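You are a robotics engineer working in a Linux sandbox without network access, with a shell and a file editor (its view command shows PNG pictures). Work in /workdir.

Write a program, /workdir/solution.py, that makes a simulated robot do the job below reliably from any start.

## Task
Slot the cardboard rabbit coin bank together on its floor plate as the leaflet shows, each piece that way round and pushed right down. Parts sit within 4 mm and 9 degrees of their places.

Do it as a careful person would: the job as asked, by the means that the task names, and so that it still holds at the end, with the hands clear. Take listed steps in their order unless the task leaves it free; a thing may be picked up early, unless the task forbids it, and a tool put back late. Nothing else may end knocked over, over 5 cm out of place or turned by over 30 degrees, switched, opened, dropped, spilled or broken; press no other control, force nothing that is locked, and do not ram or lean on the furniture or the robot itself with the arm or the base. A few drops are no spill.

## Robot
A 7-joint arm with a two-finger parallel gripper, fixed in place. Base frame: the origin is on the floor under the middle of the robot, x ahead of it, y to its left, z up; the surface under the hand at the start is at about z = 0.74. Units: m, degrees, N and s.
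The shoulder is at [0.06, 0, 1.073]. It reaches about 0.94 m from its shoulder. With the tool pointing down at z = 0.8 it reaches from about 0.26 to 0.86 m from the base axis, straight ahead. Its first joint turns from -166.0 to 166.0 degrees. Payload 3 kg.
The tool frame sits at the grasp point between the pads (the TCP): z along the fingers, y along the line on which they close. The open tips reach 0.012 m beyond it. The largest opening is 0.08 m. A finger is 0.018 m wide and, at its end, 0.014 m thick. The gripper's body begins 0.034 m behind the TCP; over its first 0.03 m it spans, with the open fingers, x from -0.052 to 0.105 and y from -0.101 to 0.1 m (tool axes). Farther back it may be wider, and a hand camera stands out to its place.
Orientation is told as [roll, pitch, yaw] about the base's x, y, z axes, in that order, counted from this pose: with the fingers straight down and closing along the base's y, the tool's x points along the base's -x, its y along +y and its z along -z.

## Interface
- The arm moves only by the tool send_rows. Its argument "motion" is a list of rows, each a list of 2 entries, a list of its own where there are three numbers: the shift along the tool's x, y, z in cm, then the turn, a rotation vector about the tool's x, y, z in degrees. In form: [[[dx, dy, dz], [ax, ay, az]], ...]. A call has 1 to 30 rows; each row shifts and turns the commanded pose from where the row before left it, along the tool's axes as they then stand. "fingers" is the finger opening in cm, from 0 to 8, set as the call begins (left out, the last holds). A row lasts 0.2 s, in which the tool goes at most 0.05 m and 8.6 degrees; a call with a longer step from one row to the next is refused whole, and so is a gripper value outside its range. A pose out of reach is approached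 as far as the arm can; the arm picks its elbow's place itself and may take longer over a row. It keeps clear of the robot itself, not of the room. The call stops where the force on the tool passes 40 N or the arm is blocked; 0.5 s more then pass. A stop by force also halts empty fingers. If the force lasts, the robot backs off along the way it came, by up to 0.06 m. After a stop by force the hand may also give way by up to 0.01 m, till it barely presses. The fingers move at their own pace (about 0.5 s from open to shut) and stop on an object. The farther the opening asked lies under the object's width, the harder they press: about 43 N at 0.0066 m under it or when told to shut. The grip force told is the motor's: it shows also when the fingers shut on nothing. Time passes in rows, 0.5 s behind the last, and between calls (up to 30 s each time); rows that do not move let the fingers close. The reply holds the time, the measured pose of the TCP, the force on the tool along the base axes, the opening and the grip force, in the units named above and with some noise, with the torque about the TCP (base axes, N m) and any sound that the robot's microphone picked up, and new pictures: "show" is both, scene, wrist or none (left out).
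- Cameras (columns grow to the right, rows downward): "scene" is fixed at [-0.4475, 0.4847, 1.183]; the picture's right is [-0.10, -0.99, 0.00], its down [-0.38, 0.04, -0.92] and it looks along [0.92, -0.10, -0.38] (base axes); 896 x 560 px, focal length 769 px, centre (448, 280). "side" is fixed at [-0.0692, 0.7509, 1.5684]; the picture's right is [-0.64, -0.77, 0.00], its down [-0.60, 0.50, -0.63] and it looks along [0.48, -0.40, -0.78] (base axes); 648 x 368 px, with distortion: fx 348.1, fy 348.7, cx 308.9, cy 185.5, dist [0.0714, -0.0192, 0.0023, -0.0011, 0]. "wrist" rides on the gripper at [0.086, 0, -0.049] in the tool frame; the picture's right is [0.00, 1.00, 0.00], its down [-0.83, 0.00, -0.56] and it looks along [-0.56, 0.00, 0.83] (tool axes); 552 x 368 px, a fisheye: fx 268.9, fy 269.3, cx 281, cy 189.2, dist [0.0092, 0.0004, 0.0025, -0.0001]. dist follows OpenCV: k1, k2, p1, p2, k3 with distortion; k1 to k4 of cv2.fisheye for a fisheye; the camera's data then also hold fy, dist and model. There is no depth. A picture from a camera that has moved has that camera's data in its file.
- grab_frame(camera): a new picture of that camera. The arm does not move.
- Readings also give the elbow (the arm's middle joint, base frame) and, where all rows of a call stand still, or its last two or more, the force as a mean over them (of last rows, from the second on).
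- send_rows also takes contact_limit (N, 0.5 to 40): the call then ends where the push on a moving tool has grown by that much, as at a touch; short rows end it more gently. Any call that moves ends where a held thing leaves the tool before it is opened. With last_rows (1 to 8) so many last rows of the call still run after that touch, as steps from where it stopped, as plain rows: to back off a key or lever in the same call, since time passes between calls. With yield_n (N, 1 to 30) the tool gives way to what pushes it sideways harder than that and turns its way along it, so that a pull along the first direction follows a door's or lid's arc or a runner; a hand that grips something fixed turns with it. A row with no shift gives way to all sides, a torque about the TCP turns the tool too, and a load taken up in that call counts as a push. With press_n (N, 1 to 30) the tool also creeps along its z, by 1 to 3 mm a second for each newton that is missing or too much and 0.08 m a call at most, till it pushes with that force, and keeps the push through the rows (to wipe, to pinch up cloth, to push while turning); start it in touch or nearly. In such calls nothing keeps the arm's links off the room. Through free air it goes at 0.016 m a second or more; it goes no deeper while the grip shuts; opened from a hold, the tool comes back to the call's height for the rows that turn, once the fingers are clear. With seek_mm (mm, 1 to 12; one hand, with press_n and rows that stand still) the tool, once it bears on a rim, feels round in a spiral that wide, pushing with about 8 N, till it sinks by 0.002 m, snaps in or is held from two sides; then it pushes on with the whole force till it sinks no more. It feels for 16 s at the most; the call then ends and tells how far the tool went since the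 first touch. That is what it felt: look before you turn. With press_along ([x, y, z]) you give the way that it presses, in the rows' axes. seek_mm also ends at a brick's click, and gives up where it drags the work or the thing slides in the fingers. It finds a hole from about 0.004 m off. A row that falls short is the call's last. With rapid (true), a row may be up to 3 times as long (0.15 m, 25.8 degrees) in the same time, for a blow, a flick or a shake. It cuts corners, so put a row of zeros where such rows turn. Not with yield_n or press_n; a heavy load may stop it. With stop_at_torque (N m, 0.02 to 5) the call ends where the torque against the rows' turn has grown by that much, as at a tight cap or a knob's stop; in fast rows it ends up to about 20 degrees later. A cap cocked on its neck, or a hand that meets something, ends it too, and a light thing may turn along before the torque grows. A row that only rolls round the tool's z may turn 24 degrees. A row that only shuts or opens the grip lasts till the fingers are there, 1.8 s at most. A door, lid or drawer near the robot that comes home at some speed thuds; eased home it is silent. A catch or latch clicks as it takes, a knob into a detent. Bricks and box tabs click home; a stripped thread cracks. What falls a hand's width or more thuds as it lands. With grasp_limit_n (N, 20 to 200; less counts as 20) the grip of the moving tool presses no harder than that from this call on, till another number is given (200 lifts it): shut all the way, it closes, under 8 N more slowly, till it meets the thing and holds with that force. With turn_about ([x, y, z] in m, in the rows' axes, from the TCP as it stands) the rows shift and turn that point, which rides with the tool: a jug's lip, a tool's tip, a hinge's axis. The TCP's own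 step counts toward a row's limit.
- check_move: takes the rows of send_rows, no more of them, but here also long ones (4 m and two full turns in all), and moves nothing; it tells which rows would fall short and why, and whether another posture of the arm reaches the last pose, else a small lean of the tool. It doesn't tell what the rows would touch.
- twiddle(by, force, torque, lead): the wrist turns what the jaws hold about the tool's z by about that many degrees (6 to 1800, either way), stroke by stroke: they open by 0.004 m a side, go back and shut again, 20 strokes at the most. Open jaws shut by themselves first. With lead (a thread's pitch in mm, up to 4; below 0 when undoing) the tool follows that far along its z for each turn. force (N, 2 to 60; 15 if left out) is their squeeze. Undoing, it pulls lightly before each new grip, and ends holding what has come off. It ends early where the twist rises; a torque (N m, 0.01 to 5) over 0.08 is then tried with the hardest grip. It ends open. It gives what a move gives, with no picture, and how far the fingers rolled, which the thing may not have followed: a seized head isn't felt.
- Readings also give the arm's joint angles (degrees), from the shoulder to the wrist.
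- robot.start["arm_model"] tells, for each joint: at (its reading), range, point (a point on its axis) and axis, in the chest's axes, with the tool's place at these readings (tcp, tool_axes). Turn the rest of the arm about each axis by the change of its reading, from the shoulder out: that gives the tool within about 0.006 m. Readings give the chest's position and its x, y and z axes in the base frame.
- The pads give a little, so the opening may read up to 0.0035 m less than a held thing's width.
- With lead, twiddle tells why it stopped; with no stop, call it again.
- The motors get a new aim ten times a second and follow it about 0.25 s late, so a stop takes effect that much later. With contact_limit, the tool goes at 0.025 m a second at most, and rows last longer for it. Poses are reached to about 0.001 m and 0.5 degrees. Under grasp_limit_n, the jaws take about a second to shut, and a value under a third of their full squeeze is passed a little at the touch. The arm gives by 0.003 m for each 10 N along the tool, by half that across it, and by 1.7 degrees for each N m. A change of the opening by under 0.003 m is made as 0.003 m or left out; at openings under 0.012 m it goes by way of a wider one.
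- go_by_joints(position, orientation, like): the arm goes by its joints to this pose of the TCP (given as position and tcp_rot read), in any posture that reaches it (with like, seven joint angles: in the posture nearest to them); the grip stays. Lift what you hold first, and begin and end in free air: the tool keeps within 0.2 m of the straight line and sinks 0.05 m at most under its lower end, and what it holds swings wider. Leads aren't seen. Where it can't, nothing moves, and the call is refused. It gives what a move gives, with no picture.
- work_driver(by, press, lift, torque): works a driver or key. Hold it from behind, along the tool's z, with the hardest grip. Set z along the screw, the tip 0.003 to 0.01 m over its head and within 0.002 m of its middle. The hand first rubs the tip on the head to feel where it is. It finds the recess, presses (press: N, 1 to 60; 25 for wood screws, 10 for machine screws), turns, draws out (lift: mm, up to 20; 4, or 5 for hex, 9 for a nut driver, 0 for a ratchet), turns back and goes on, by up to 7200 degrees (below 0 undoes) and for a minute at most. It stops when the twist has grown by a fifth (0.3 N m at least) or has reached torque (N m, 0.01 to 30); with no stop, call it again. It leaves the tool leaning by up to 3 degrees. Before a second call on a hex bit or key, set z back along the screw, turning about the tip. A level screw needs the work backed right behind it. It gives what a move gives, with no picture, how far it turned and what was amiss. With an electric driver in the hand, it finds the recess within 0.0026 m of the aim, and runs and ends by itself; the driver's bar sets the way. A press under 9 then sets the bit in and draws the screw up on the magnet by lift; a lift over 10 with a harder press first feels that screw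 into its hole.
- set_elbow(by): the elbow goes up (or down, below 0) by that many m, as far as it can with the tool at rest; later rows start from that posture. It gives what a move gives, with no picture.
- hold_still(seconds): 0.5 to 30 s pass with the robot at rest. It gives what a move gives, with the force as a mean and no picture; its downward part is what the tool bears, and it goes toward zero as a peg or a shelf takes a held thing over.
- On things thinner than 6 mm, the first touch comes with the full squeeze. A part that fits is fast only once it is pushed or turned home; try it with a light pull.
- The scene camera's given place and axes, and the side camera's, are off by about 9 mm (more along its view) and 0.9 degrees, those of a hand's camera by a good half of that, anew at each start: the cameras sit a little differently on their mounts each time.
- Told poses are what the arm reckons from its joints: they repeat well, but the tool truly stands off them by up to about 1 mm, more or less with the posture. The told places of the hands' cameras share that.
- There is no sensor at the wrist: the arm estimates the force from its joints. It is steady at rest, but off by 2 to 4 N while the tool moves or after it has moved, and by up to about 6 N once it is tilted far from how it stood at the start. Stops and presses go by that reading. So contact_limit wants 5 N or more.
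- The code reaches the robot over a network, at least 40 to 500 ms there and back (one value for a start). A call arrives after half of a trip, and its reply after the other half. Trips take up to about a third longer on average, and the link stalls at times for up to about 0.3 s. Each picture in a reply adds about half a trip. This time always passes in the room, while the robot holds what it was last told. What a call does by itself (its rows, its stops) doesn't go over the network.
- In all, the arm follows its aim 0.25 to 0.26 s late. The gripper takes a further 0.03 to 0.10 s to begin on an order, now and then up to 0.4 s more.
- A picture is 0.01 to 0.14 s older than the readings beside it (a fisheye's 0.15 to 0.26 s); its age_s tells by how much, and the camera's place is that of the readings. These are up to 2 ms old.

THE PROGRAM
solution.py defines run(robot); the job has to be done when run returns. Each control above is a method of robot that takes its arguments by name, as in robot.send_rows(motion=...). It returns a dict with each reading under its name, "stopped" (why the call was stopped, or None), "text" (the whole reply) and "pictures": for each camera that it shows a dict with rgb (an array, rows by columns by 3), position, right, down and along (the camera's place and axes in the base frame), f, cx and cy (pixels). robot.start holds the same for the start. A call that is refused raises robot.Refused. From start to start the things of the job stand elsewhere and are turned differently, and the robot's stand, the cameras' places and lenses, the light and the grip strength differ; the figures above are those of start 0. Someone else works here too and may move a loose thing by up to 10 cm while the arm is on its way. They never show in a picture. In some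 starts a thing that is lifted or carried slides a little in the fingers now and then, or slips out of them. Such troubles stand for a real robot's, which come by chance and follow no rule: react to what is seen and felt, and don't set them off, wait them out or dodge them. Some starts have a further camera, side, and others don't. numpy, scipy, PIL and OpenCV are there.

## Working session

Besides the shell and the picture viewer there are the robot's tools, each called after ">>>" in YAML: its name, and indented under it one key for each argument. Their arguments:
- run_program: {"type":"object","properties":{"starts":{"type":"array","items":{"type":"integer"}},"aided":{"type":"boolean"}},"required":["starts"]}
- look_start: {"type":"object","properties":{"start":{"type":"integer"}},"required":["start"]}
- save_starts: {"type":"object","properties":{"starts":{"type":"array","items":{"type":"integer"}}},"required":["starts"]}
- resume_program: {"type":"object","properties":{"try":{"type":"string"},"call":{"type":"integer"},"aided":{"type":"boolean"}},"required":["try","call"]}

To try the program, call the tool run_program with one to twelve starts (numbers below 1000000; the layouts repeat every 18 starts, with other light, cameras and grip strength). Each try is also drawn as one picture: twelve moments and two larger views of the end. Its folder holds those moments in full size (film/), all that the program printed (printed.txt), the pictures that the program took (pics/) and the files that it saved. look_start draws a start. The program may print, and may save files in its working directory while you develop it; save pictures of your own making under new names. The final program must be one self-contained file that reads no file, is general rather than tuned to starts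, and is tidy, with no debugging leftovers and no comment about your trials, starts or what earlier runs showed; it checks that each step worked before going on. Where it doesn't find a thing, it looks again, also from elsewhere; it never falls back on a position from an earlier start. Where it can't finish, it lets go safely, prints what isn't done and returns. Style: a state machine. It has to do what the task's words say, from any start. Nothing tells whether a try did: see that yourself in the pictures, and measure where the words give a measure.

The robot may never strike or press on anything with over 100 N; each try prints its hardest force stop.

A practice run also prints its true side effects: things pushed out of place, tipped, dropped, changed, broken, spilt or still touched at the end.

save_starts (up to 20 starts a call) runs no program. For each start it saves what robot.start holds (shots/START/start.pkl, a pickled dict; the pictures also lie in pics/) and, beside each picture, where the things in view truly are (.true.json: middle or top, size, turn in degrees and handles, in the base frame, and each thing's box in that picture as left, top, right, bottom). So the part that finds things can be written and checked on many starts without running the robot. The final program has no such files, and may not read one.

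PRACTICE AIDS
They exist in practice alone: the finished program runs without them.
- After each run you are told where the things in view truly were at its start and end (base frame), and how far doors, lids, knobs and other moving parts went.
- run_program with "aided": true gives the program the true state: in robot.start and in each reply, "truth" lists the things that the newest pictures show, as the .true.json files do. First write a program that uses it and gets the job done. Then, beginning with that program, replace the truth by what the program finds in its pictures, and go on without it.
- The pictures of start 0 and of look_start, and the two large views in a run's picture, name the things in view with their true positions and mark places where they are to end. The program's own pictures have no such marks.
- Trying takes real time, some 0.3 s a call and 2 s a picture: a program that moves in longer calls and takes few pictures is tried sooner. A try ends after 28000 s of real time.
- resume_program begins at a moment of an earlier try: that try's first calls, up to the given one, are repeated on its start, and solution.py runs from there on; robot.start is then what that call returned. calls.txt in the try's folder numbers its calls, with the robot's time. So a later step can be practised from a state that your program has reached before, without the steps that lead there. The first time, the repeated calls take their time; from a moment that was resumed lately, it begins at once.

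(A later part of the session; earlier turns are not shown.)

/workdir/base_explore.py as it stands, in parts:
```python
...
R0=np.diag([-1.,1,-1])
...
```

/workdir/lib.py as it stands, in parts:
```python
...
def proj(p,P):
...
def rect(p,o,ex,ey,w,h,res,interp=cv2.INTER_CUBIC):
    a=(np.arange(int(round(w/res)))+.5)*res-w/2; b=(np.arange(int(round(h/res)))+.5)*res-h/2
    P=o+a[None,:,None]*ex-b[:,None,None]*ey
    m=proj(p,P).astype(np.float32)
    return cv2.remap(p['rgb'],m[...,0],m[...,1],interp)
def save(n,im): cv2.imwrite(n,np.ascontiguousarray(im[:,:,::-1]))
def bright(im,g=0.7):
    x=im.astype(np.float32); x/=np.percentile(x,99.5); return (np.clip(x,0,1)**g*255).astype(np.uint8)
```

View /workdir/v/a.png

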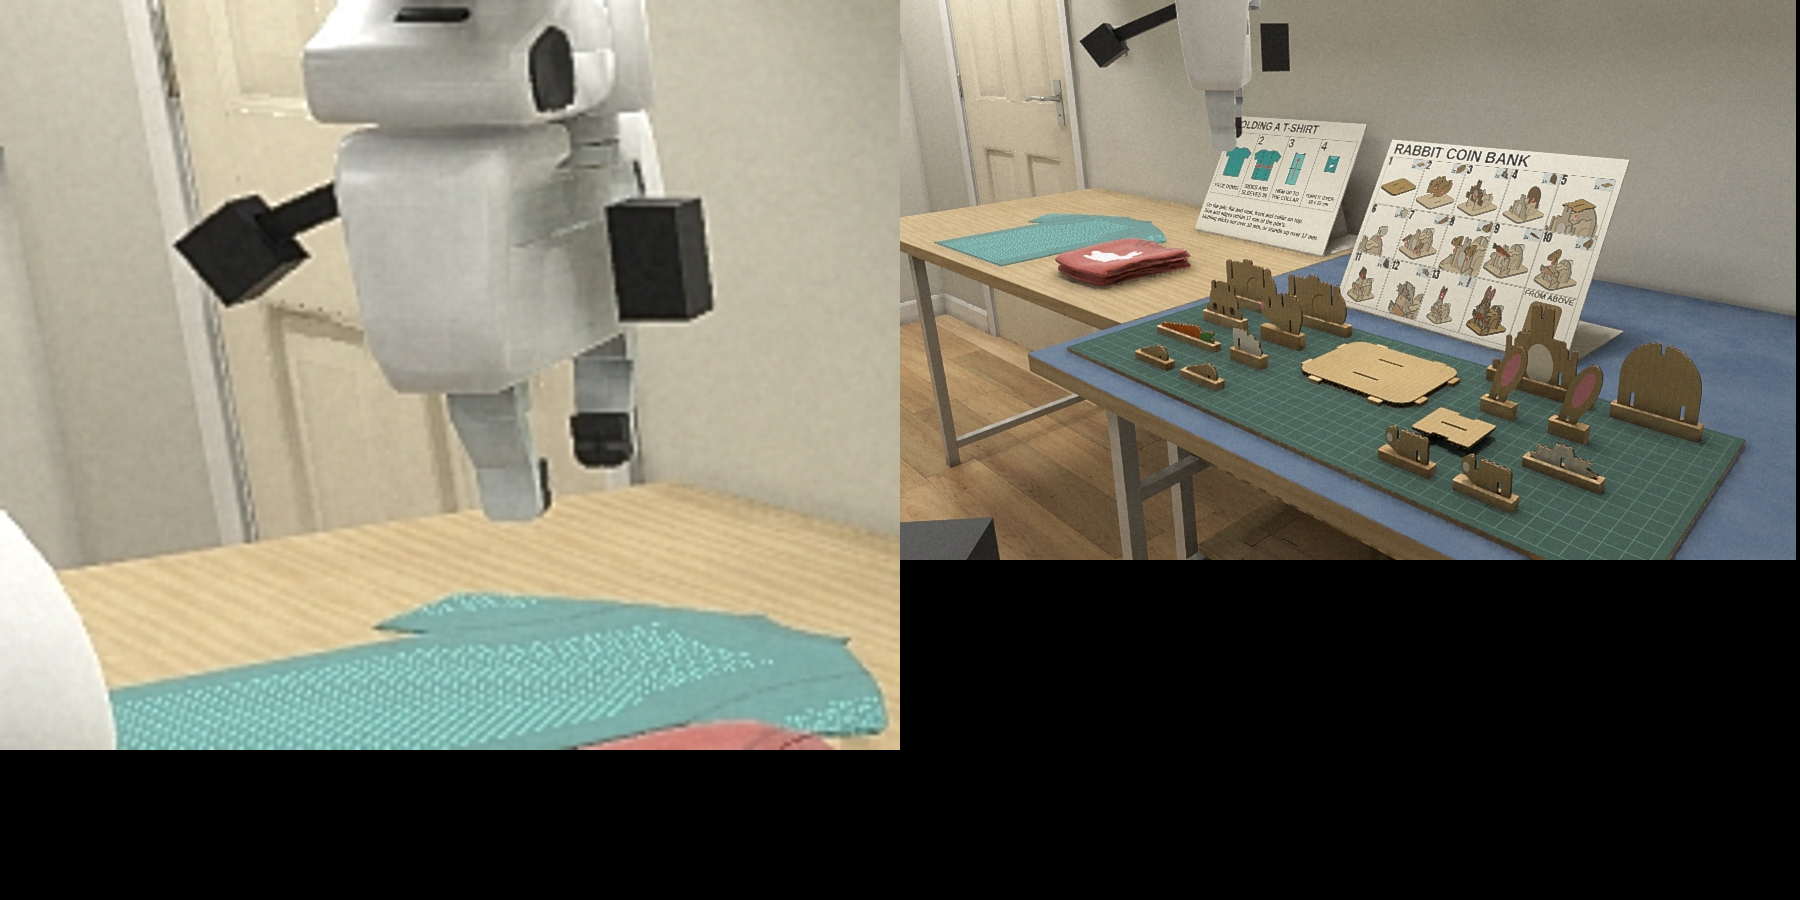

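>>> run_program:
  starts: [0]

```text
start 0: the program ran to its end; ended at 142 s after 127 calls; force stops 0; side effects: none; picture: runs/003_start0/film.png
truly, at the start (base frame, m): rabbit flank middle [0.341, 0.597, 0.789], turned -45.0 degrees; rabbit flank middle [0.238, 0.699, 0.789], turned -45.0 degrees; rabbit chest middle [0.599, 0.339, 0.804], turned -45.0 degrees; rabbit rump middle [0.698, 0.24, 0.797], turned -45.0 degrees; hind foot middle [0.185, 0.413, 0.763], turned -45.0 degrees; hind foot middle [0.115, 0.484, 0.763], turned -45.0 degrees; rabbit tail middle [0.242, 0.469, 0.771], turned -45.0 degrees; front paw middle [0.412, 0.187, 0.768], turned -45.0 degrees; front paw middle [0.475, 0.123, 0.768], turned -45.0 degrees; rabbit carrot middle [0.15, 0.561, 0.763], turned -45.0 degrees; rabbit muzzle middle [0.288, 0.537, 0.788], turned -45.0 degrees; rabbit face middle [0.199, 0.625, 0.783], turned -45.0 degrees; whisker piece middle [0.56, 0.151, 0.765], turned -45.0 degrees; rabbit ear middle [0.542, 0.282, 0.793], turned -45.0 degrees; rabbit ear middle [0.602, 0.222, 0.793], turned -45.0 degrees; slotted rabbit back middle [0.472, 0.24, 0.759], turned -45.0 degrees
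truly, at the end (base frame, m): rabbit flank middle [0.341, 0.597, 0.789], turned -45.0 degrees; rabbit flank middle [0.238, 0.699, 0.789], turned -45.0 degrees; rabbit chest middle [0.599, 0.339, 0.804], turned -45.0 degrees; rabbit rump middle [0.698, 0.24, 0.797], turned -45.0 degrees; hind foot middle [0.185, 0.413, 0.763], turned -45.0 degrees; hind foot middle [0.115, 0.484, 0.763], turned -45.0 degrees; rabbit tail middle [0.242, 0.469, 0.771], turned -45.0 degrees; front paw middle [0.412, 0.187, 0.768], turned -45.0 degrees; front paw middle [0.475, 0.123, 0.768], turned -45.0 degrees; rabbit carrot middle [0.15, 0.561, 0.763], turned -45.0 degrees; rabbit muzzle middle [0.288, 0.537, 0.788], turned -45.0 degrees; rabbit face middle [0.199, 0.625, 0.783], turned -45.0 degrees; whisker piece middle [0.56, 0.151, 0.765], turned -45.0 degrees; rabbit ear middle [0.542, 0.282, 0.793], turned -45.0 degrees; rabbit ear middle [0.602, 0.222, 0.793], turned -45.0 degrees; slotted rabbit back middle [0.472, 0.24, 0.759], turned -45.0 degrees
.4768 0.92  ] err [-1.5 -0.2 -0.5] [0. 0. 0.] None [-1.3, 2.2, 0.0] [93.7, -0.1, -9.5, 147.9, -25.1, 22.3, 61.8] 104.2
go [0.1784 0.4061 0.8294] err [ 0.902  -0.3864  0.7702] [-0.2049 -0.2049 -0.0776] None [-1.3, 0.1, 0.6] [92.4, 10.3, -24.6, 155.2, -48.4, 2.7, 71.8] 105.8
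go [0.1788 0.4062 0.92  ] err [ 0.5 -0.2 -0.9] [-0.0707  0.0707  0.    ] None [-0.2, 1.9, -0.4] [89.2, -8.8, -17.9, 158.3, -30.5, 19.1, 54.2] 108.5
go [0.4047 0.1798 0.8344] err [-0.3722  1.1878  0.1702] [ 0.278  -0.0051 -0.0479] None [-1.7, 0.6, 2.1] [158.8, -7.9, -133.6, 165.7, 2.5, -5.4, -23.3] 111.8
go [0.4039 0.1808 0.92  ] err [ 0.9 -0.2 -0.3] [-0.0705  0.0709  0.1   ] None [0.2, 2.0, -0.7] [65.7, -19.0, -47.3, 165.6, -27.9, 15.5, -0.4] 115.3
go [0.4683 0.1162 0.8344] err [ 0.2882  0.4274 -0.1298] [ 0.2096 -0.0733 -0.0739] None [-0.1, 1.8, 2.4] [145.1, -12.9, -135.2, 158.7, -7.2, -0.2, -29.5] 117.2
go [0.4682 0.1164 0.92  ] err [-0.3 -0.3  0. ] [-0.2094  0.0739 -0.0261] None [1.6, 0.7, -0.7] [68.3, -15.1, -58.9, 159.4, -14.8, 16.7, -22.3] 120.3
go [0.5532 0.1445 0.8314] err [ 0.0354  1.0431 -0.0298] [ 0.139  -0.0023  0.126 ] None [1.2, 0.8, -0.4] [153.5, -23.8, -144.3, 141.2, -28.0, 8.4, -12.4] 122.7
go [0.5532 0.1452 0.92  ] err [-0.1  0.   0.2] [0. 0. 0.] None [-0.4, 1.4, 0.4] [123.0, -13.9, -110.3, 143.0, -13.1, 20.0, -22.6] 125.4
go [0.5742 0.1938 0.8856] err [ 0.5159 -0.3607 -0.3731] [0.0682 0.0684 0.1259] None [-0.3, 1.6, 1.7] [147.3, -22.4, -131.2, 135.5, -27.4, 18.5, -7.9] 126.5
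go [0.5745 0.1934 0.92  ] err [-0.2 -0.2  0. ] [0. 0. 0.] None [-1.0, 0.7, 1.1] [139.1, -18.4, -121.7, 136.0, -21.0, 22.2, -12.2] 128.9
go [0.5141 0.2539 0.8856] err [ 0.12    0.0353 -0.0731] [ 0.0707 -0.0707 -0.    ] None [0.9, 0.7, 0.6] [150.3, -18.8, -126.9, 141.3, -33.7, 15.6, 6.6] 130.2
go [0.514  0.2543 0.92  ] err [ 0.6 -0.7 -0.2] [0. 0. 0.] None [0.2, 1.3, -0.2] [137.9, -14.9, -112.8, 142.0, -24.3, 19.5, -0.3] 132.6
go [0.5706 0.3104 0.8966] err [-0.7486  1.0667 -0.4731] [-0.2123  0.2119  0.1   ] None [0.1, 0.1, 2.0] [155.2, -32.4, -125.7, 124.4, -45.8, 28.4, 16.1] 133.9
go [0.5699 0.311  0.92  ] err [-0.2  0.5  0.2] [0. 0. 0.] None [1.3, 0.3, 1.5] [149.5, -32.3, -118.9, 124.4, -45.8, 31.8, 15.9] 136.5
go [0.6696 0.2114 0.8896] err [ 0.7565 -0.0383  1.3269] [-0.2051 -0.2047 -0.1776] None [-0.1, 1.1, -1.4] [145.2, -42.9, -124.6, 113.2, -48.4, 35.0, 2.8] 138.7
go [0.6704 0.2114 1.    ] err [-0.2 -0.6 -0.6] [0. 0. 0.] None [0.2, 0.9, -0.2] [136.2, -35.1, -111.7, 112.0, -37.5, 44.7, -3.3] 141.5
```

```bash
cd /workdir; head -62 runs/003_start0/printed.txt | cut -c1-200; python3 -c "
from lib import *
L=pickle.load(open('runs/003_start0/log.pkl','rb'))
ims=[l['rgb'] for l in L]
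print([l['tag'] for l in L])
cv2.imwrite('v/a.png',np.vstack([np.hstack(ims[i*3:i*3+3]) for i in range(3)])[:,:,::-1])
ims=[i[::-1,::-1] for i in ims[8:]]
cv2.imwrite('v/b.png',np.vstack([np.hstack(ims[i*3:i*3+3]) for i in range(5)])[:,:,::-1])
"
```

```text
go [0.4126 0.4126 0.9   ] err [-0.3968  0.0032 -0.3   ] [ 0.0708 -0.0706  0.2   ] None [-1.1, 0.1, 2.0] [48.8, 13.6, 0.7, 128.8, -0.3, 37.5, 4.6] 2.1
hold 3.3 [0.4124, 0.4122, 0.9] [0.0, -0.1, 45.1] [-1.1, 0.5, 2.2] [-0.17, 0.03, -0.11]
hold 4.5 [0.4124, 0.4122, 0.9] [0.0, -0.1, 45.1] [-1.2, 0.6, 2.1] [-0.19, 0.0, -0.11]
hold 5.7 [0.4124, 0.4122, 0.9] [0.0, -0.1, 45.1] [-1.1, 0.6, 2.1] [-0.18, 0.02, -0.11]
x 0.02 6.6 [0.4124, 0.4122, 0.9] [0.0, -0.1, 45.1] [-1.2, 0.6, 2.1] [-0.17, 0.04, -0.1]
x 0.02 7.5 [0.4124, 0.4122, 0.9] [0.0, -0.1, 45.1] [-1.2, 0.5, 2.0] [-0.18, 0.01, -0.12]
x 0.02 8.4 [0.4124, 0.4122, 0.9] [0.0, -0.1, 45.1] [-1.2, 0.5, 2.0] [-0.18, 0.01, -0.12]
x 0.02 9.3 [0.4124, 0.4122, 0.9] [0.0, -0.1, 45.1] [-1.2, 0.6, 2.1] [-0.17, 0.03, -0.13]
x -0.02 10.2 [0.4124, 0.4122, 0.9] [0.0, -0.1, 45.1] [-1.1, 0.6, 2.1] [-0.17, 0.04, -0.1]
x -0.02 11.1 [0.4124, 0.4122, 0.9] [0.0, -0.1, 45.1] [-1.2, 0.6, 2.1] [-0.18, 0.02, -0.1]
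x -0.02 12.0 [0.4124, 0.4122, 0.9] [0.0, -0.1, 45.1] [-1.1, 0.5, 2.1] [-0.17, 0.02, -0.12]
x -0.02 12.9 [0.4124, 0.4122, 0.9] [0.0, -0.1, 45.1] [-1.1, 0.6, 2.1] [-0.19, 0.04, -0.11]
x 0.1 13.8 [0.4124, 0.4122, 0.9] [0.0, -0.1, 45.1] [-1.1, 0.5, 2.1] [-0.17, 0.03, -0.1]
x -0.1 14.8 [0.4124, 0.4122, 0.9] [0.0, -0.1, 45.1] [-1.2, 0.6, 2.1] [-0.17, 0.02, -0.1]
y 0.02 15.7 [0.4124, 0.4122, 0.9] [0.0, -0.1, 45.1] [-1.1, 0.6, 2.1] [-0.18, 0.03, -0.1]
y 0.02 16.6 [0.4124, 0.4122, 0.9] [0.0, -0.1, 45.1] [-1.1, 0.6, 2.1] [-0.18, 0.03, -0.11]
y 0.02 17.5 [0.4124, 0.4132, 0.9] [0.0, -0.1, 45.1] [-1.1, 0.2, 2.9] [-0.3, 0.07, -0.01]
y 0.02 18.4 [0.4124, 0.4131, 0.9] [0.0, -0.1, 45.1] [-1.1, 0.2, 2.9] [-0.3, 0.09, -0.01]
y -0.02 19.3 [0.4124, 0.4131, 0.9] [0.0, -0.1, 45.1] [-1.1, 0.2, 2.8] [-0.3, 0.09, 0.0]
y -0.02 20.1 [0.4124, 0.4131, 0.9] [0.0, -0.1, 45.1] [-1.0, 0.2, 2.9] [-0.31, 0.08, -0.02]
y -0.02 21.1 [0.4124, 0.4131, 0.9] [0.0, -0.1, 45.1] [-1.1, 0.2, 2.8] [-0.29, 0.08, -0.02]
y -0.02 21.9 [0.4126, 0.4122, 0.8997] [0.0, -0.1, 45.1] [-1.0, 0.5, 2.5] [-0.17, 0.09, -0.12]
y 0.1 22.8 [0.4114, 0.4132, 0.8999] [0.0, -0.1, 45.1] [-0.5, 0.2, 2.0] [0.0, 0.28, -0.15]
y -0.1 23.7 [0.4126, 0.412, 0.9] [0.0, -0.1, 45.1] [-1.0, 0.3, 2.1] [0.05, 0.04, -0.21]
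rz 0.2 24.6 [0.4125, 0.4121, 0.9] [0.0, -0.1, 45.1] [-1.0, 0.3, 2.1] [0.06, 0.04, -0.19]
rz 0.2 25.6 [0.4125, 0.4121, 0.9] [0.0, -0.1, 44.6] [-1.1, 0.2, 2.7] [0.01, 0.18, -0.13]
rz 0.2 26.4 [0.4125, 0.4121, 0.9] [0.0, -0.1, 44.6] [-1.2, 0.3, 2.8] [0.01, 0.17, -0.14]
rz -0.2 27.4 [0.4125, 0.4121, 0.9] [0.0, -0.1, 44.6] [-1.2, 0.3, 2.7] [0.01, 0.16, -0.15]
rz -0.2 28.2 [0.4125, 0.4121, 0.9] [0.0, -0.1, 44.6] [-1.2, 0.2, 2.8] [0.01, 0.18, -0.15]
rz -0.2 29.2 [0.4125, 0.4121, 0.9] [0.0, -0.1, 45.1] [-0.9, 0.6, 2.8] [-0.09, 0.14, -0.05]
y 4 30.4 [0.3282, 0.4971, 0.9003] [-0.2, -0.1, 45.0] [1.9, 1.5, 2.1] [-0.01, 0.26, -0.08]
0 31.4 [0.328, 0.4971, 0.9002] [0.0, -0.1, 45.1] [1.3, 1.1, 2.5] [-0.18, 0.25, -0.02]
hold 32.5 [0.328, 0.4971, 0.9002] [0.0, -0.1, 45.1] [1.4, 1.2, 2.4] [-0.19, 0.26, -0.03]
y -4 33.9 [0.4123, 0.4129, 0.9] [0.2, -0.2, 45.2] [0.8, 0.9, 1.9] [-0.15, 0.33, -0.17]
0 34.7 [0.4127, 0.4121, 0.8999] [0.0, -0.1, 45.1] [1.1, 0.6, 2.2] [-0.2, 0.4, -0.17]
hold 36.0 [0.4126, 0.4121, 0.8999] [0.0, -0.1, 45.1] [1.1, 0.5, 2.2] [-0.19, 0.4, -0.18]
y 4 37.2 [0.3279, 0.4975, 0.8997] [-0.2, -0.1, 45.0] [-0.1, 1.3, 2.3] [-0.24, 0.06, -0.01]
0 38.1 [0.3275, 0.4973, 0.8996] [0.0, -0.1, 45.1] [-0.7, 1.2, 2.3] [-0.26, 0.0, -0.13]
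hold 39.3 [0.3275, 0.4973, 0.8996] [0.0, -0.1, 45.1] [-0.7, 1.2, 2.2] [-0.27, 0.01, -0.16]
y -4 40.6 [0.4127, 0.4123, 0.9001] [0.1, -0.1, 45.2] [0.1, 2.8, 1.1] [-0.3, 0.17, -0.11]
0 41.5 [0.4125, 0.4122, 0.9002] [0.0, -0.1, 45.1] [0.4, 3.0, 1.3] [-0.35, 0.2, -0.04]
hold 42.7 [0.4124, 0.4122, 0.9002] [0.0, -0.1, 45.1] [0.4, 3.1, 1.3] [-0.38, 0.2, -0.04]
go [0.4085 0.4085 0.8793] err [ 0.1759  0.2759 -0.5519] [-0.0686 -0.21    0.0346] None [-0.8, 3.8, 3.4] [49.1, 19.0, 0.3, 122.2, 0.6, 48.7, 3.9] 44.0
go [0.4085 0.4167 0.8793] err [-0.5241  0.0305  0.2481] [-0.0721 -0.211  -0.2172] None [-1.3, -0.6, -0.8] [54.7, 16.3, -6.0, 128.7, 19.8, 35.9, 77.9] 48.5
go [0.4126 0.4184 0.8793] err [ 0.5032  0.2436 -0.0519] [ 0.  -0.  -0.5] None [1.1, 0.8, 3.2] [69.5, 16.3, -19.1, 132.2, 26.0, 26.8, 119.1] 51.9
go [0.4068 0.4126 0.8793] err [ 0.0628 -0.3968 -0.2519] [0.2954 0.0008 0.2479] None [-1.2, 1.2, 0.8] [54.7, 18.1, -6.5, 124.4, 13.7, 45.1, 37.9] 56.5
go [0.4126 0.4068 0.8793] err [ 0.1032  0.1628 -0.0519] [-0.5005  0.2943  0.1466] None [-0.8, 1.3, 1.4] [50.5, 18.5, 0.0, 123.2, -8.9, 47.0, -33.0] 61.1
go [0.4167 0.4085 0.8793] err [-0.1695 -0.0241  0.3481] [ 0.1396 -0.1389  0.3347] None [-1.0, 0.8, 2.6] [45.8, 16.6, 4.8, 127.9, -18.8, 37.8, -69.9] 64.4
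go [0.4322 0.4322 0.8132] err [0.4433 0.2433 0.311 ] [-0.0022  0.139  -0.226 ] None [1.4, 1.9, 1.9] [53.1, 33.2, -4.4, 109.7, 4.6, 52.3, 1.1] 69.0
go [0.4967 0.2647 0.8174] err [-0.4585  0.0726 -0.0491] [ 0.0775 -0.2055  0.1421] None [1.3, 2.9, -0.3] [43.9, 29.8, -11.4, 115.7, 0.5, 59.3, -12.7] 72.2
go [0.4964 0.2645 0.92  ] err [-0.1 -0.1 -0.6] [0. 0. 0.] None [-1.4, 0.6, 0.9] [44.2, 18.8, -11.8, 114.8, -1.9, 70.9, -11.9] 75.0
go [0.3126 0.5685 0.8816] err [1.0454 0.3727 1.5269] [-0.0725  0.2099 -0.2743] None [1.0, 0.9, 2.8] [72.2, 23.4, -6.0, 121.6, -8.5, 21.5, 29.7] 77.5
go [0.3137 0.569  0.92  ] err [0.1 0.1 0. ] [0. 0. 0.] None [1.7, 1.8, 1.7] [71.7, 19.1, -5.4, 121.6, -8.2, 25.7, 28.9] 79.9
go [0.21   0.6711 0.8816] err [ 0.7759 -0.5577 -0.0731] [-0.1411  0.1418 -0.3   ] None [1.7, 0.4, 3.9] [82.3, 32.7, -4.5, 105.3, -11.6, 30.2, 43.5] 81.4
go [0.2096 0.6705 0.92  ] err [-0.3  0.3 -0.8] [0. 0. 0.] None [-0.9, 2.3, 1.8] [83.6, 28.9, -5.6, 105.3, -9.7, 33.9, 41.2] 83.8
go [0.1711 0.5968 0.8756] err [ 0.2667 -0.9115  0.9269] [ 0.285  -0.422  -0.1263] None [-0.2, 1.2, 0.2] [88.3, 22.5, -8.6, 124.0, -15.9, 21.9, 50.0] 85.1
go [0.1717 0.5963 0.92  ] err [-0.2  0.  -0.2] [0. 0. 0.] None [-0.5, 0.5, -1.5] [87.7, 17.3, -7.6, 123.8, -15.0, 27.5, 48.4] 87.6
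go [0.2595 0.5084 0.8806] err [ 0.1784  0.3768 -0.1731] [-0.0733  0.2097  0.1257] None [0.2, 3.2, 3.0] [77.4, 14.3, -9.0, 137.1, -13.7, 15.6, 36.6] 89.1
go [0.2595 0.5091 0.92  ] err [ 0.4 -0.1 -0.2] [0. 0. 0.] None [-0.3, 1.3, 1.5] [77.0, 8.9, -8.4, 136.9, -13.1, 21.2, 35.5] 91.5
go [0.235  0.4627 0.8374] err [-0.1666 -0.055   0.5702] [-0.139   0.0023  0.0742] None [1.4, -0.7, 2.7] [80.9, 15.3, -13.3, 145.7, -23.0, 6.2, 46.0] 92.8
go [0.2348 0.4625 0.92  ] err [-0.6 -0.4 -0.8] [0. 0. 0.] None [0.4, 1.6, 2.4] [78.3, 1.8, -9.4, 146.7, -17.9, 18.9, 40.1] 95.6
go [0.143  0.5546 0.8294] err [-0.1427  1.6212  1.2702] [ 0.0684  0.0682 -0.0741] None [-1.4, -0.6, 2.6] [91.7, 23.6, -10.5, 131.7, -20.5, 13.9, 57.0] 97.1
['plate 45', 'plate -45', 'plate -90', 'plate 0', 'plate 90', 'plate 135', 'plate near', 'back', 'flank', 'flank2', 'face', 'muzzle', 'tail', 'carrot', 'foot2', 'foot', 'paw', 'paw2', 'whisker', 'ear2', 'ear', 'chest', 'rump']
```

View /workdir/v/a.png

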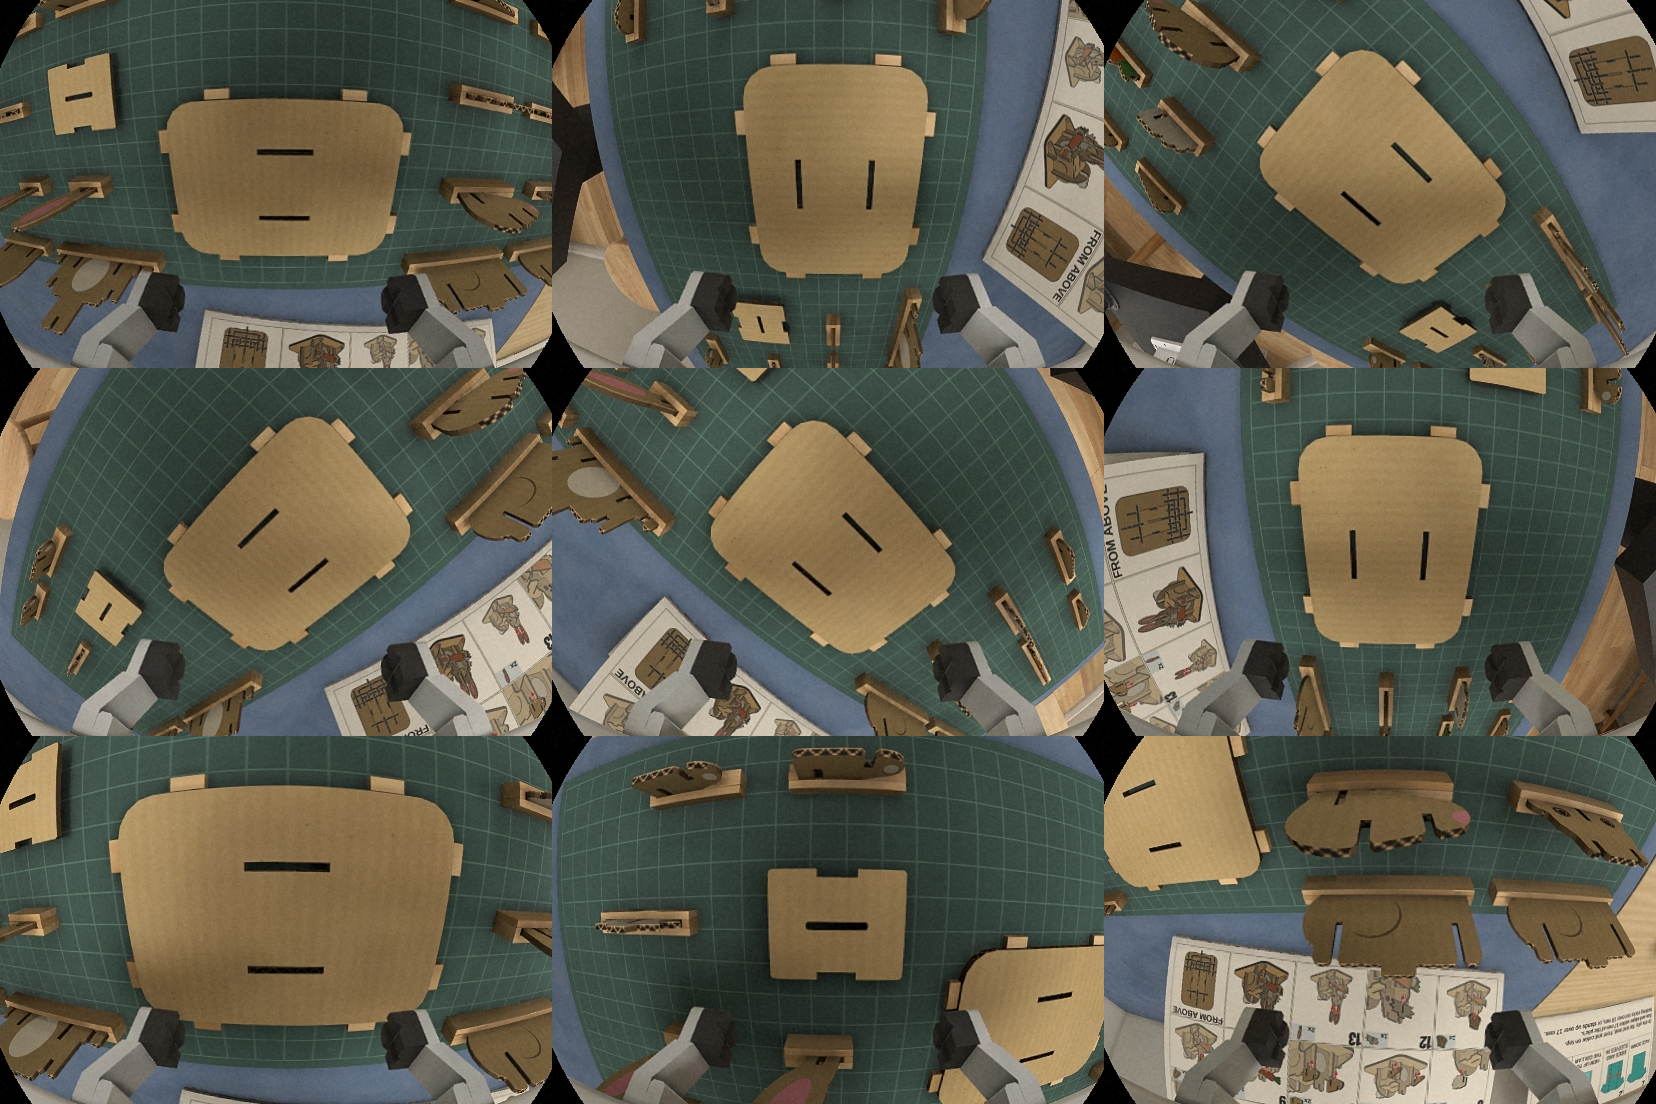

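View /workdir/v/b.png

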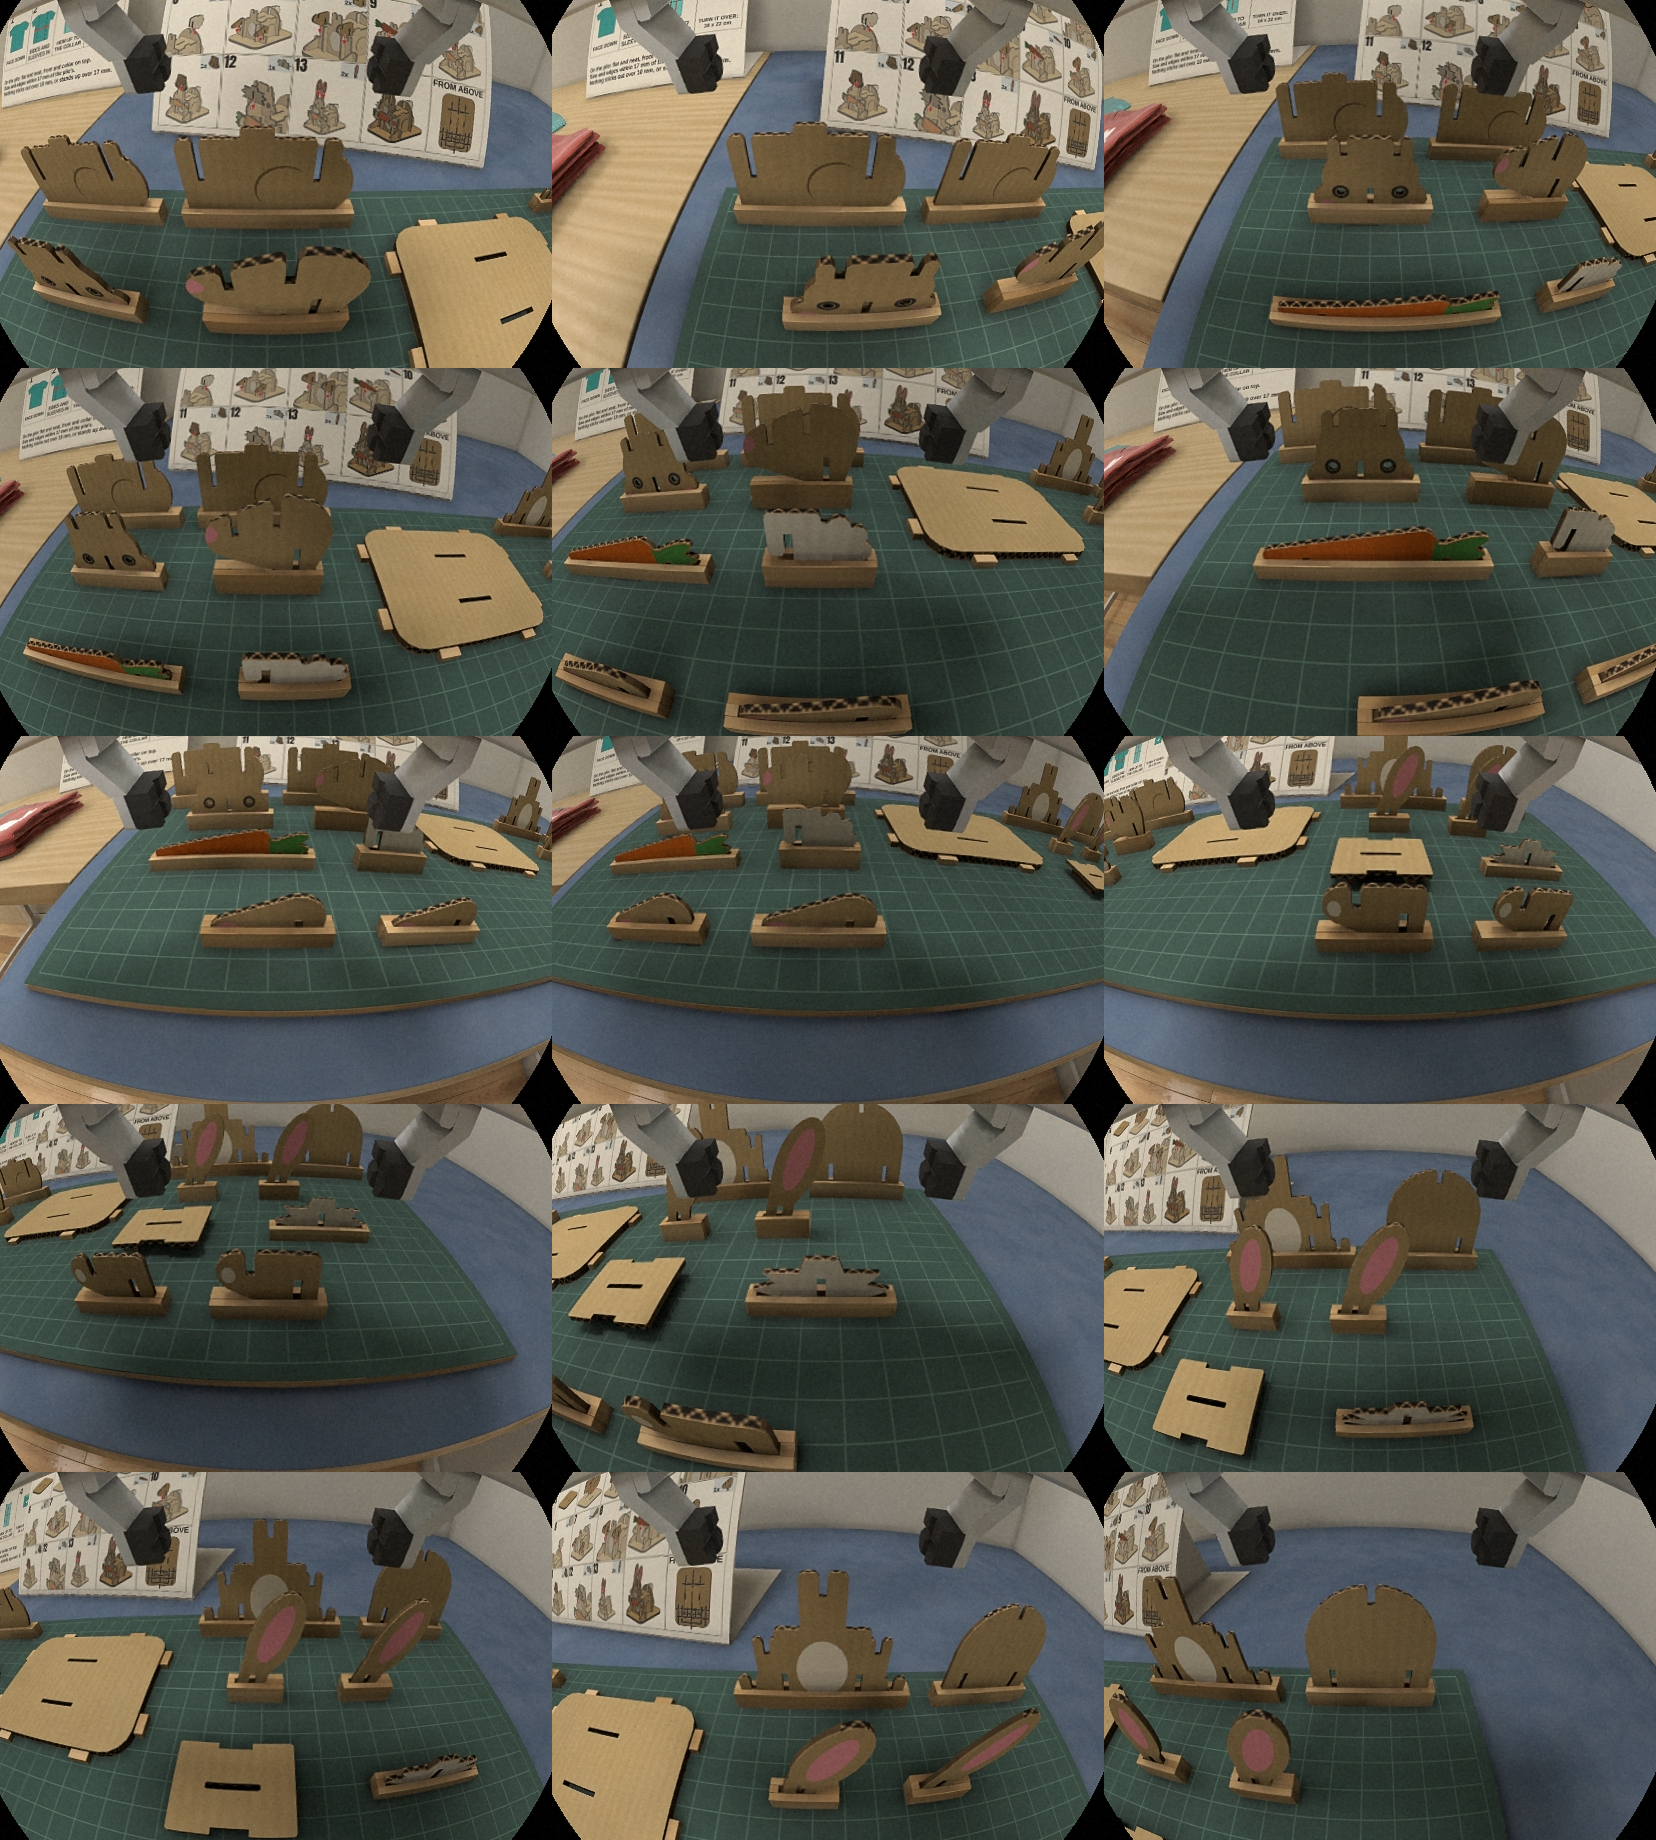

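```bash
cd /workdir; cat > grid0.py <<'EOF'
from lib import *
from scipy.ndimage import map_coordinates
from scipy.optimize import least_squares
L=pickle.load(open('runs/003_start0/log.pkl','rb'))
O=0.004*U+0.5835*V
ims=[bright(rect(L[i],O+0.746*Z-0.06*V,U,V,0.8,0.4,0.0005)) for i in (0,1)]
save('v/a.png',np.vstack(ims))
EOF
python3 grid0.py
```

```text
(no output)
```

View /workdir/v/a.png

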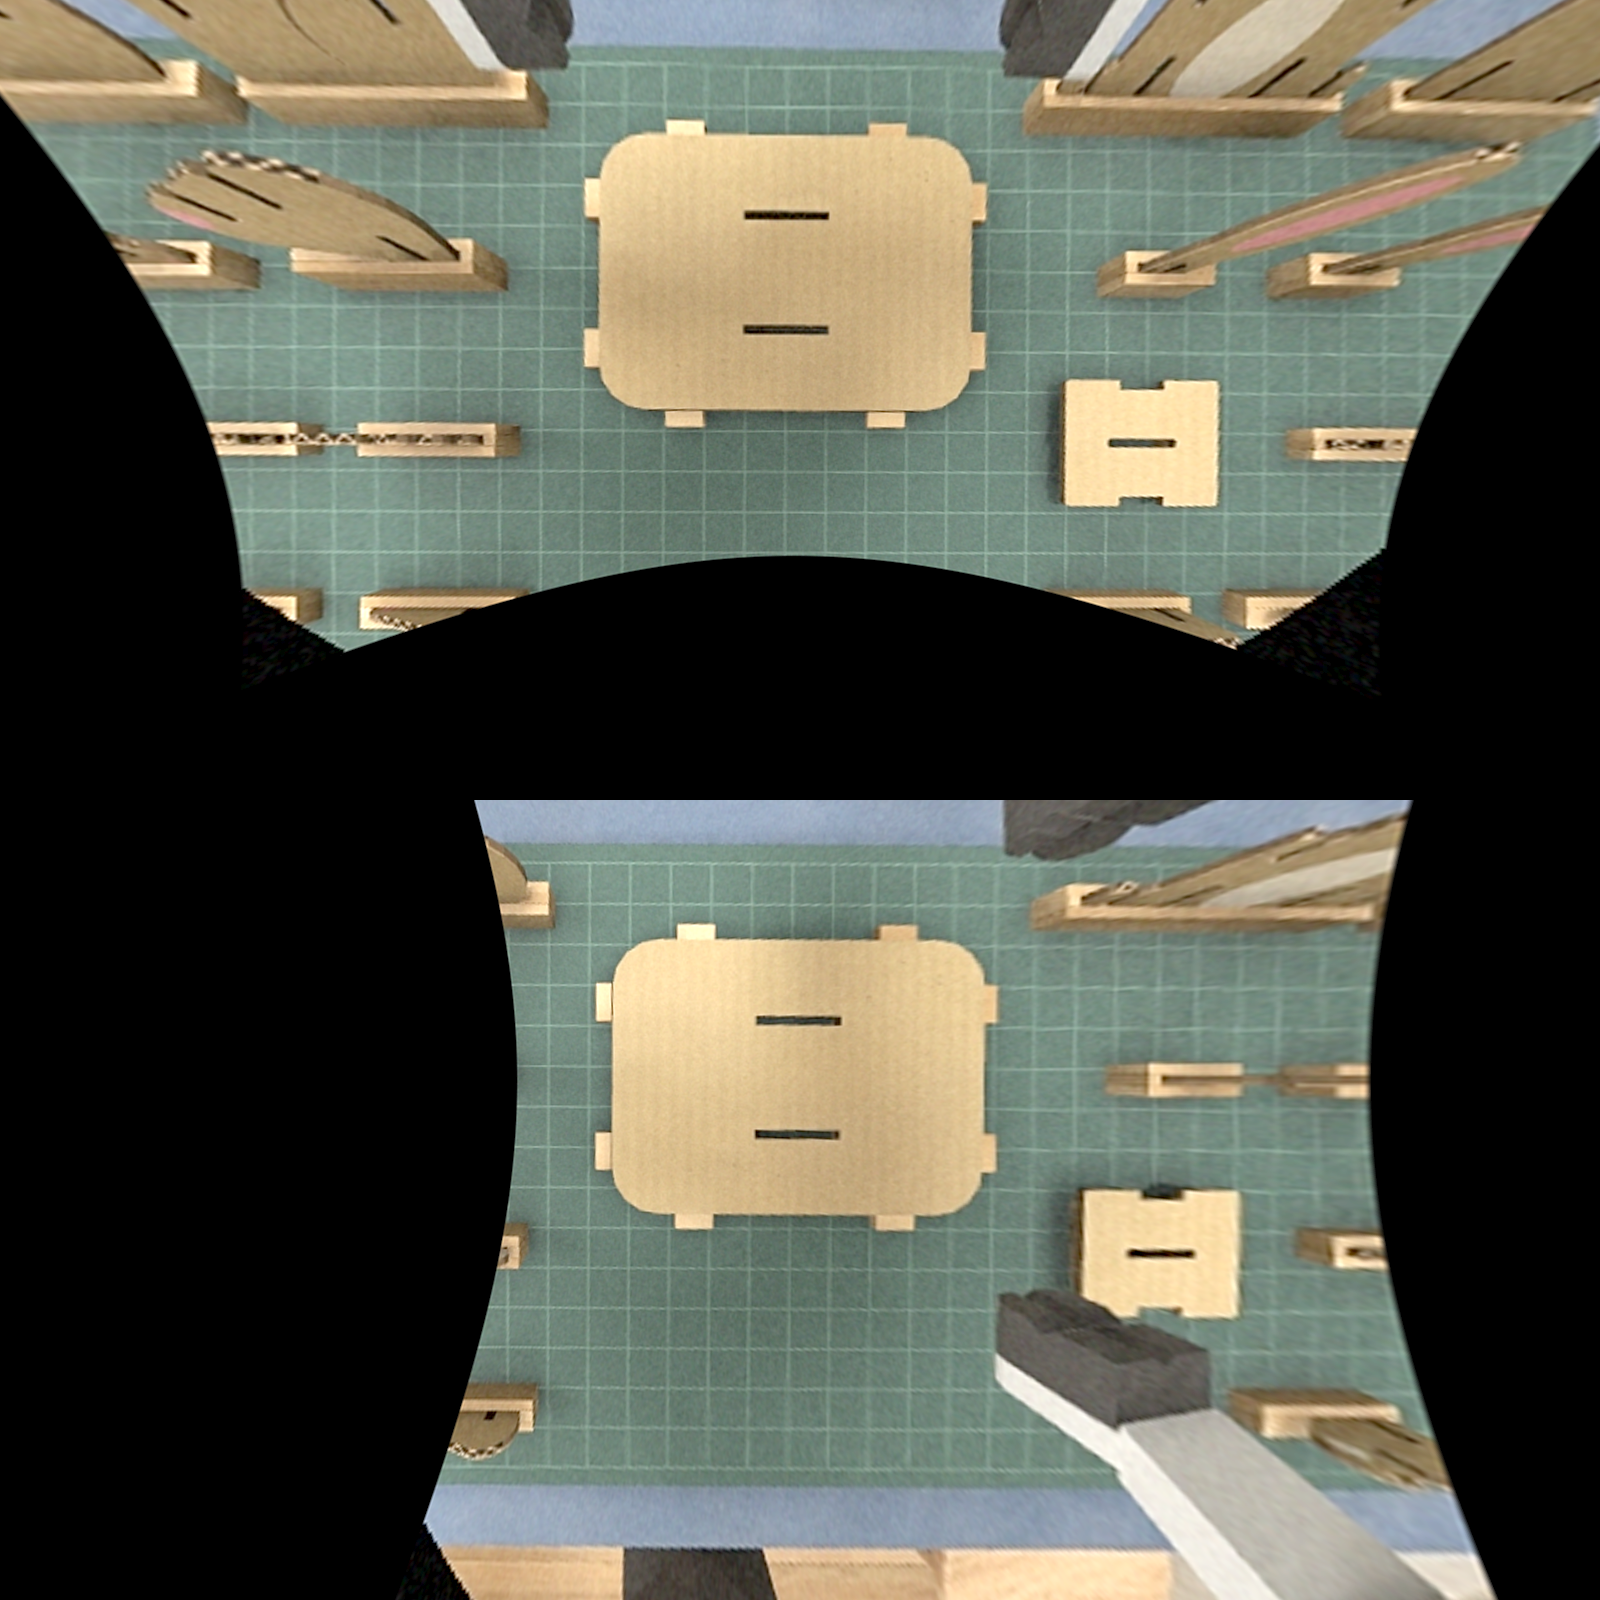

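```bash
cd /workdir; cat > gridfit.py <<'EOF'
from lib import *
from scipy.optimize import least_squares
def camRT(p):
    R=np.array([p['right'],p['down'],p['along']]).T
    u,s,vt=np.linalg.svd(R); return u@vt,np.array(p['position'],float)
def withpose(p,R,t):
    q=dict(p); q['position']=t; q['right'],q['down'],q['along']=R.T; return q
def samp(img,xy):
    xy=xy.astype(np.float32); sh=xy.shape[:-1]
    xy=xy.reshape(-1,sh[-1],2)
    return cv2.remap(img,xy[...,0],xy[...,1],cv2.INTER_CUBIC,borderValue=0).reshape(sh+img.shape[2:])
def grid_pts():
    P=[];T=[];ID=[]
    for i in range(-20,21):
        for v in np.arange(-0.19,0.11,0.02):
            for d in (0.005,0.01,0.015): P.append([i*0.02,v+d,0]);T.append([0,1,0]);ID.append(i+20)
    for j in range(16):
        for u in np.arange(-0.4,0.4,0.02):
            for d in (0.005,0.01,0.015): P.append([u+d,-0.19+j*0.02,0]);T.append([1,0,0]);ID.append(41+j)
    return np.array(P),np.array(T,float),np.array(ID)
GP,GT,GID=grid_pts()
def measure(p,rng):
    img=p['rgb'].astype(np.float32)+2
    g=np.log(cv2.GaussianBlur(img.mean(2),(0,0),0.6)); b=cv2.GaussianBlur(img,(0,0),1.2)
    green=((b[...,1]>1.15*b[...,0])&(b[...,1]>1.02*b[...,2])).astype(np.float32)
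    N=np.cross(GT,Z)
    a=proj(p,GP); t=proj(p,GP+GT*0.001)-a; m=proj(p,GP+N*0.001)-a
    tl=np.linalg.norm(t,axis=1); t=t/tl[:,None]; n=np.c_[-t[:,1],t[:,0]]; sc=np.abs((m*n).sum(1))
    ok=(a[:,0]>8)&(a[:,0]<544)&(a[:,1]>8)&(a[:,1]<360)&(sc*20>10)&(tl*20>8)
    idx=np.nonzero(ok)[0]; a,t,n,sc,tl=a[idx],t[idx],n[idx],sc[idx],tl[idx]
    s=np.arange(-rng-3,rng+3.01,0.5)
    prof=0;gr=1
    for d in (-2,-1,0,1,2):
        xy=a[:,None]+n[:,None]*s[None,:,None]+(t*tl[:,None]*d)[:,None]
        prof=prof+samp(g,xy)/5; gr=np.minimum(gr,samp(green,xy))
    r=prof[:,4:-4]-(prof[:,:-8]+prof[:,8:])/2; s2=s[4:-4]
    k=np.clip(r[:,1:-1].argmax(1)+1,1,len(s2)-2); I=np.arange(len(k))
    y0,y1,y2=r[I,k-1],r[I,k],r[I,k+1]
    off=s2[k]+0.25*(y0-y2)/np.minimum(y0-2*y1+y2,-1e-6)
    good=(y1>0.04)&(y1>=y0)&(y1>=y2)&(np.array([gr[i,max(0,k[i]-3):k[i]+12].min() for i in I])>0.5)
    return idx[good],(a+n*off[:,None])[good],n[good]
def upd(p,x):
    R,t=camRT(p); return withpose(p,R@Rot.from_rotvec(x[3:]).as_matrix(),t+R@x[:3])
def fit(p,rngs=(8,5,3,2,2)):
    for rng in rngs:
        idx,q,n=measure(p,rng)
        f=lambda x:((proj(upd(p,x),GP[idx])-q)*n).sum(1)
        r=least_squares(f,np.zeros(6),loss='cauchy',f_scale=rng/6,x_scale=[1e-3]*3+[4e-3]*3)
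        p=upd(p,r.x)
    return p,(idx,q,n),r.fun
def tomat(p,o):
    M=np.array([U,V,Z]); R,t=camRT(p); return withpose(p,M@R,M@(t-o))
if __name__=='__main__':
    L=pickle.load(open('runs/003_start0/log.pkl','rb'))
    o=0.004*U+0.5835*V+0.745*Z
    out=[]
    for l in L:
        p0=tomat(l,o); R0,t0=camRT(p0)
        p1=upd(p0,np.array([0,-0.005,0,0,0,0]))
        p,ob,res=fit(p1); R,t=camRT(p)
        print(l['tag'],len(res),np.round(1.48*np.median(abs(res)),3),'d cam',R0.T@(t-t0)*1000,np.degrees(Rot.from_matrix(R0.T@R).as_rotvec()))
        out.append((p0,p,ob))
    pickle.dump(out,open('fit003.pkl','wb'))
EOF
python3 gridfit.py
```

```text
plate 45 585 1.115 d cam [-5.3979  5.9867 -5.5532] [2.3772 0.2287 1.8386]
plate -45 860 0.135 d cam [  5.2227 -14.5021  -3.0896] [ 0.0592 -0.3525 -0.5069]
plate -90 1001 0.135 d cam [ 7.1722 -0.8908  3.0625] [ 0.1147 -0.3158 -0.4588]
plate 0 879 0.076 d cam [14.2613 -6.8058  0.5164] [ 0.0659 -0.3951 -0.5196]
plate 90 883 0.102 d cam [  6.4054 -13.2702  -2.3742] [ 0.1433 -0.4215 -0.4908]
plate 135 864 0.119 d cam [-5.643 -5.396  1.122] [ 0.1272 -0.3669 -0.4932]
plate near 293 0.625 d cam [-4.5492 -0.2055 -5.3835] [ 0.1495  1.0236 -0.148 ]
back 531 0.913 d cam [-5.2928 -3.2147 -3.9668] [1.6742 0.5829 1.3715]
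flank 387 0.127 d cam [ -4.9859 -10.7852  -7.976 ] [-0.0607 -0.3967 -0.518 ]
flank2 349 0.103 d cam [ -5.0321 -10.4422  -7.8263] [ 0.0733 -0.4013 -0.5005]
face 518 0.151 d cam [ -5.2167 -10.6161  -7.8744] [ 0.0219 -0.3977 -0.5438]
muzzle 662 0.126 d cam [-4.9513  2.4108  7.1862] [ 0.0706 -0.4106 -0.5185]
tail 659 0.109 d cam [ -4.9454 -10.6872  -7.8728] [ 0.0292 -0.4031 -0.5177]
carrot 574 0.127 d cam [ -5.2236 -10.5307  -7.7896] [ 0.0298 -0.3627 -0.5112]
foot2 451 0.169 d cam [ -4.8961 -10.7536  -7.7535] [ 0.0212 -0.395  -0.493 ]
foot 548 0.167 d cam [ -4.9629 -10.4931  -7.7909] [ 0.0954 -0.4022 -0.4939]
paw 359 0.862 d cam [-0.0803 -9.136   7.1357] [-1.8438 -1.2912  1.5714]
paw2 550 0.141 d cam [-5.2014  1.8556  7.1047] [ 0.0721 -0.3497 -0.4775]
whisker 618 0.151 d cam [-5.4154  1.9437  7.3444] [ 0.0566 -0.3213 -0.4866]
ear2 383 0.132 d cam [ -5.4095 -10.571   -7.562 ] [ 0.0967 -0.3152 -0.5159]
ear 733 0.164 d cam [ -5.2246 -10.9983  -7.9464] [ 0.0556 -0.3725 -0.4808]
chest 456 0.125 d cam [-5.3027  1.9232  7.1529] [ 0.0452 -0.3857 -0.4777]
rump 404 0.096 d cam [-5.33    1.6736  7.2621] [-0.0115 -0.3538 -0.4598]
```

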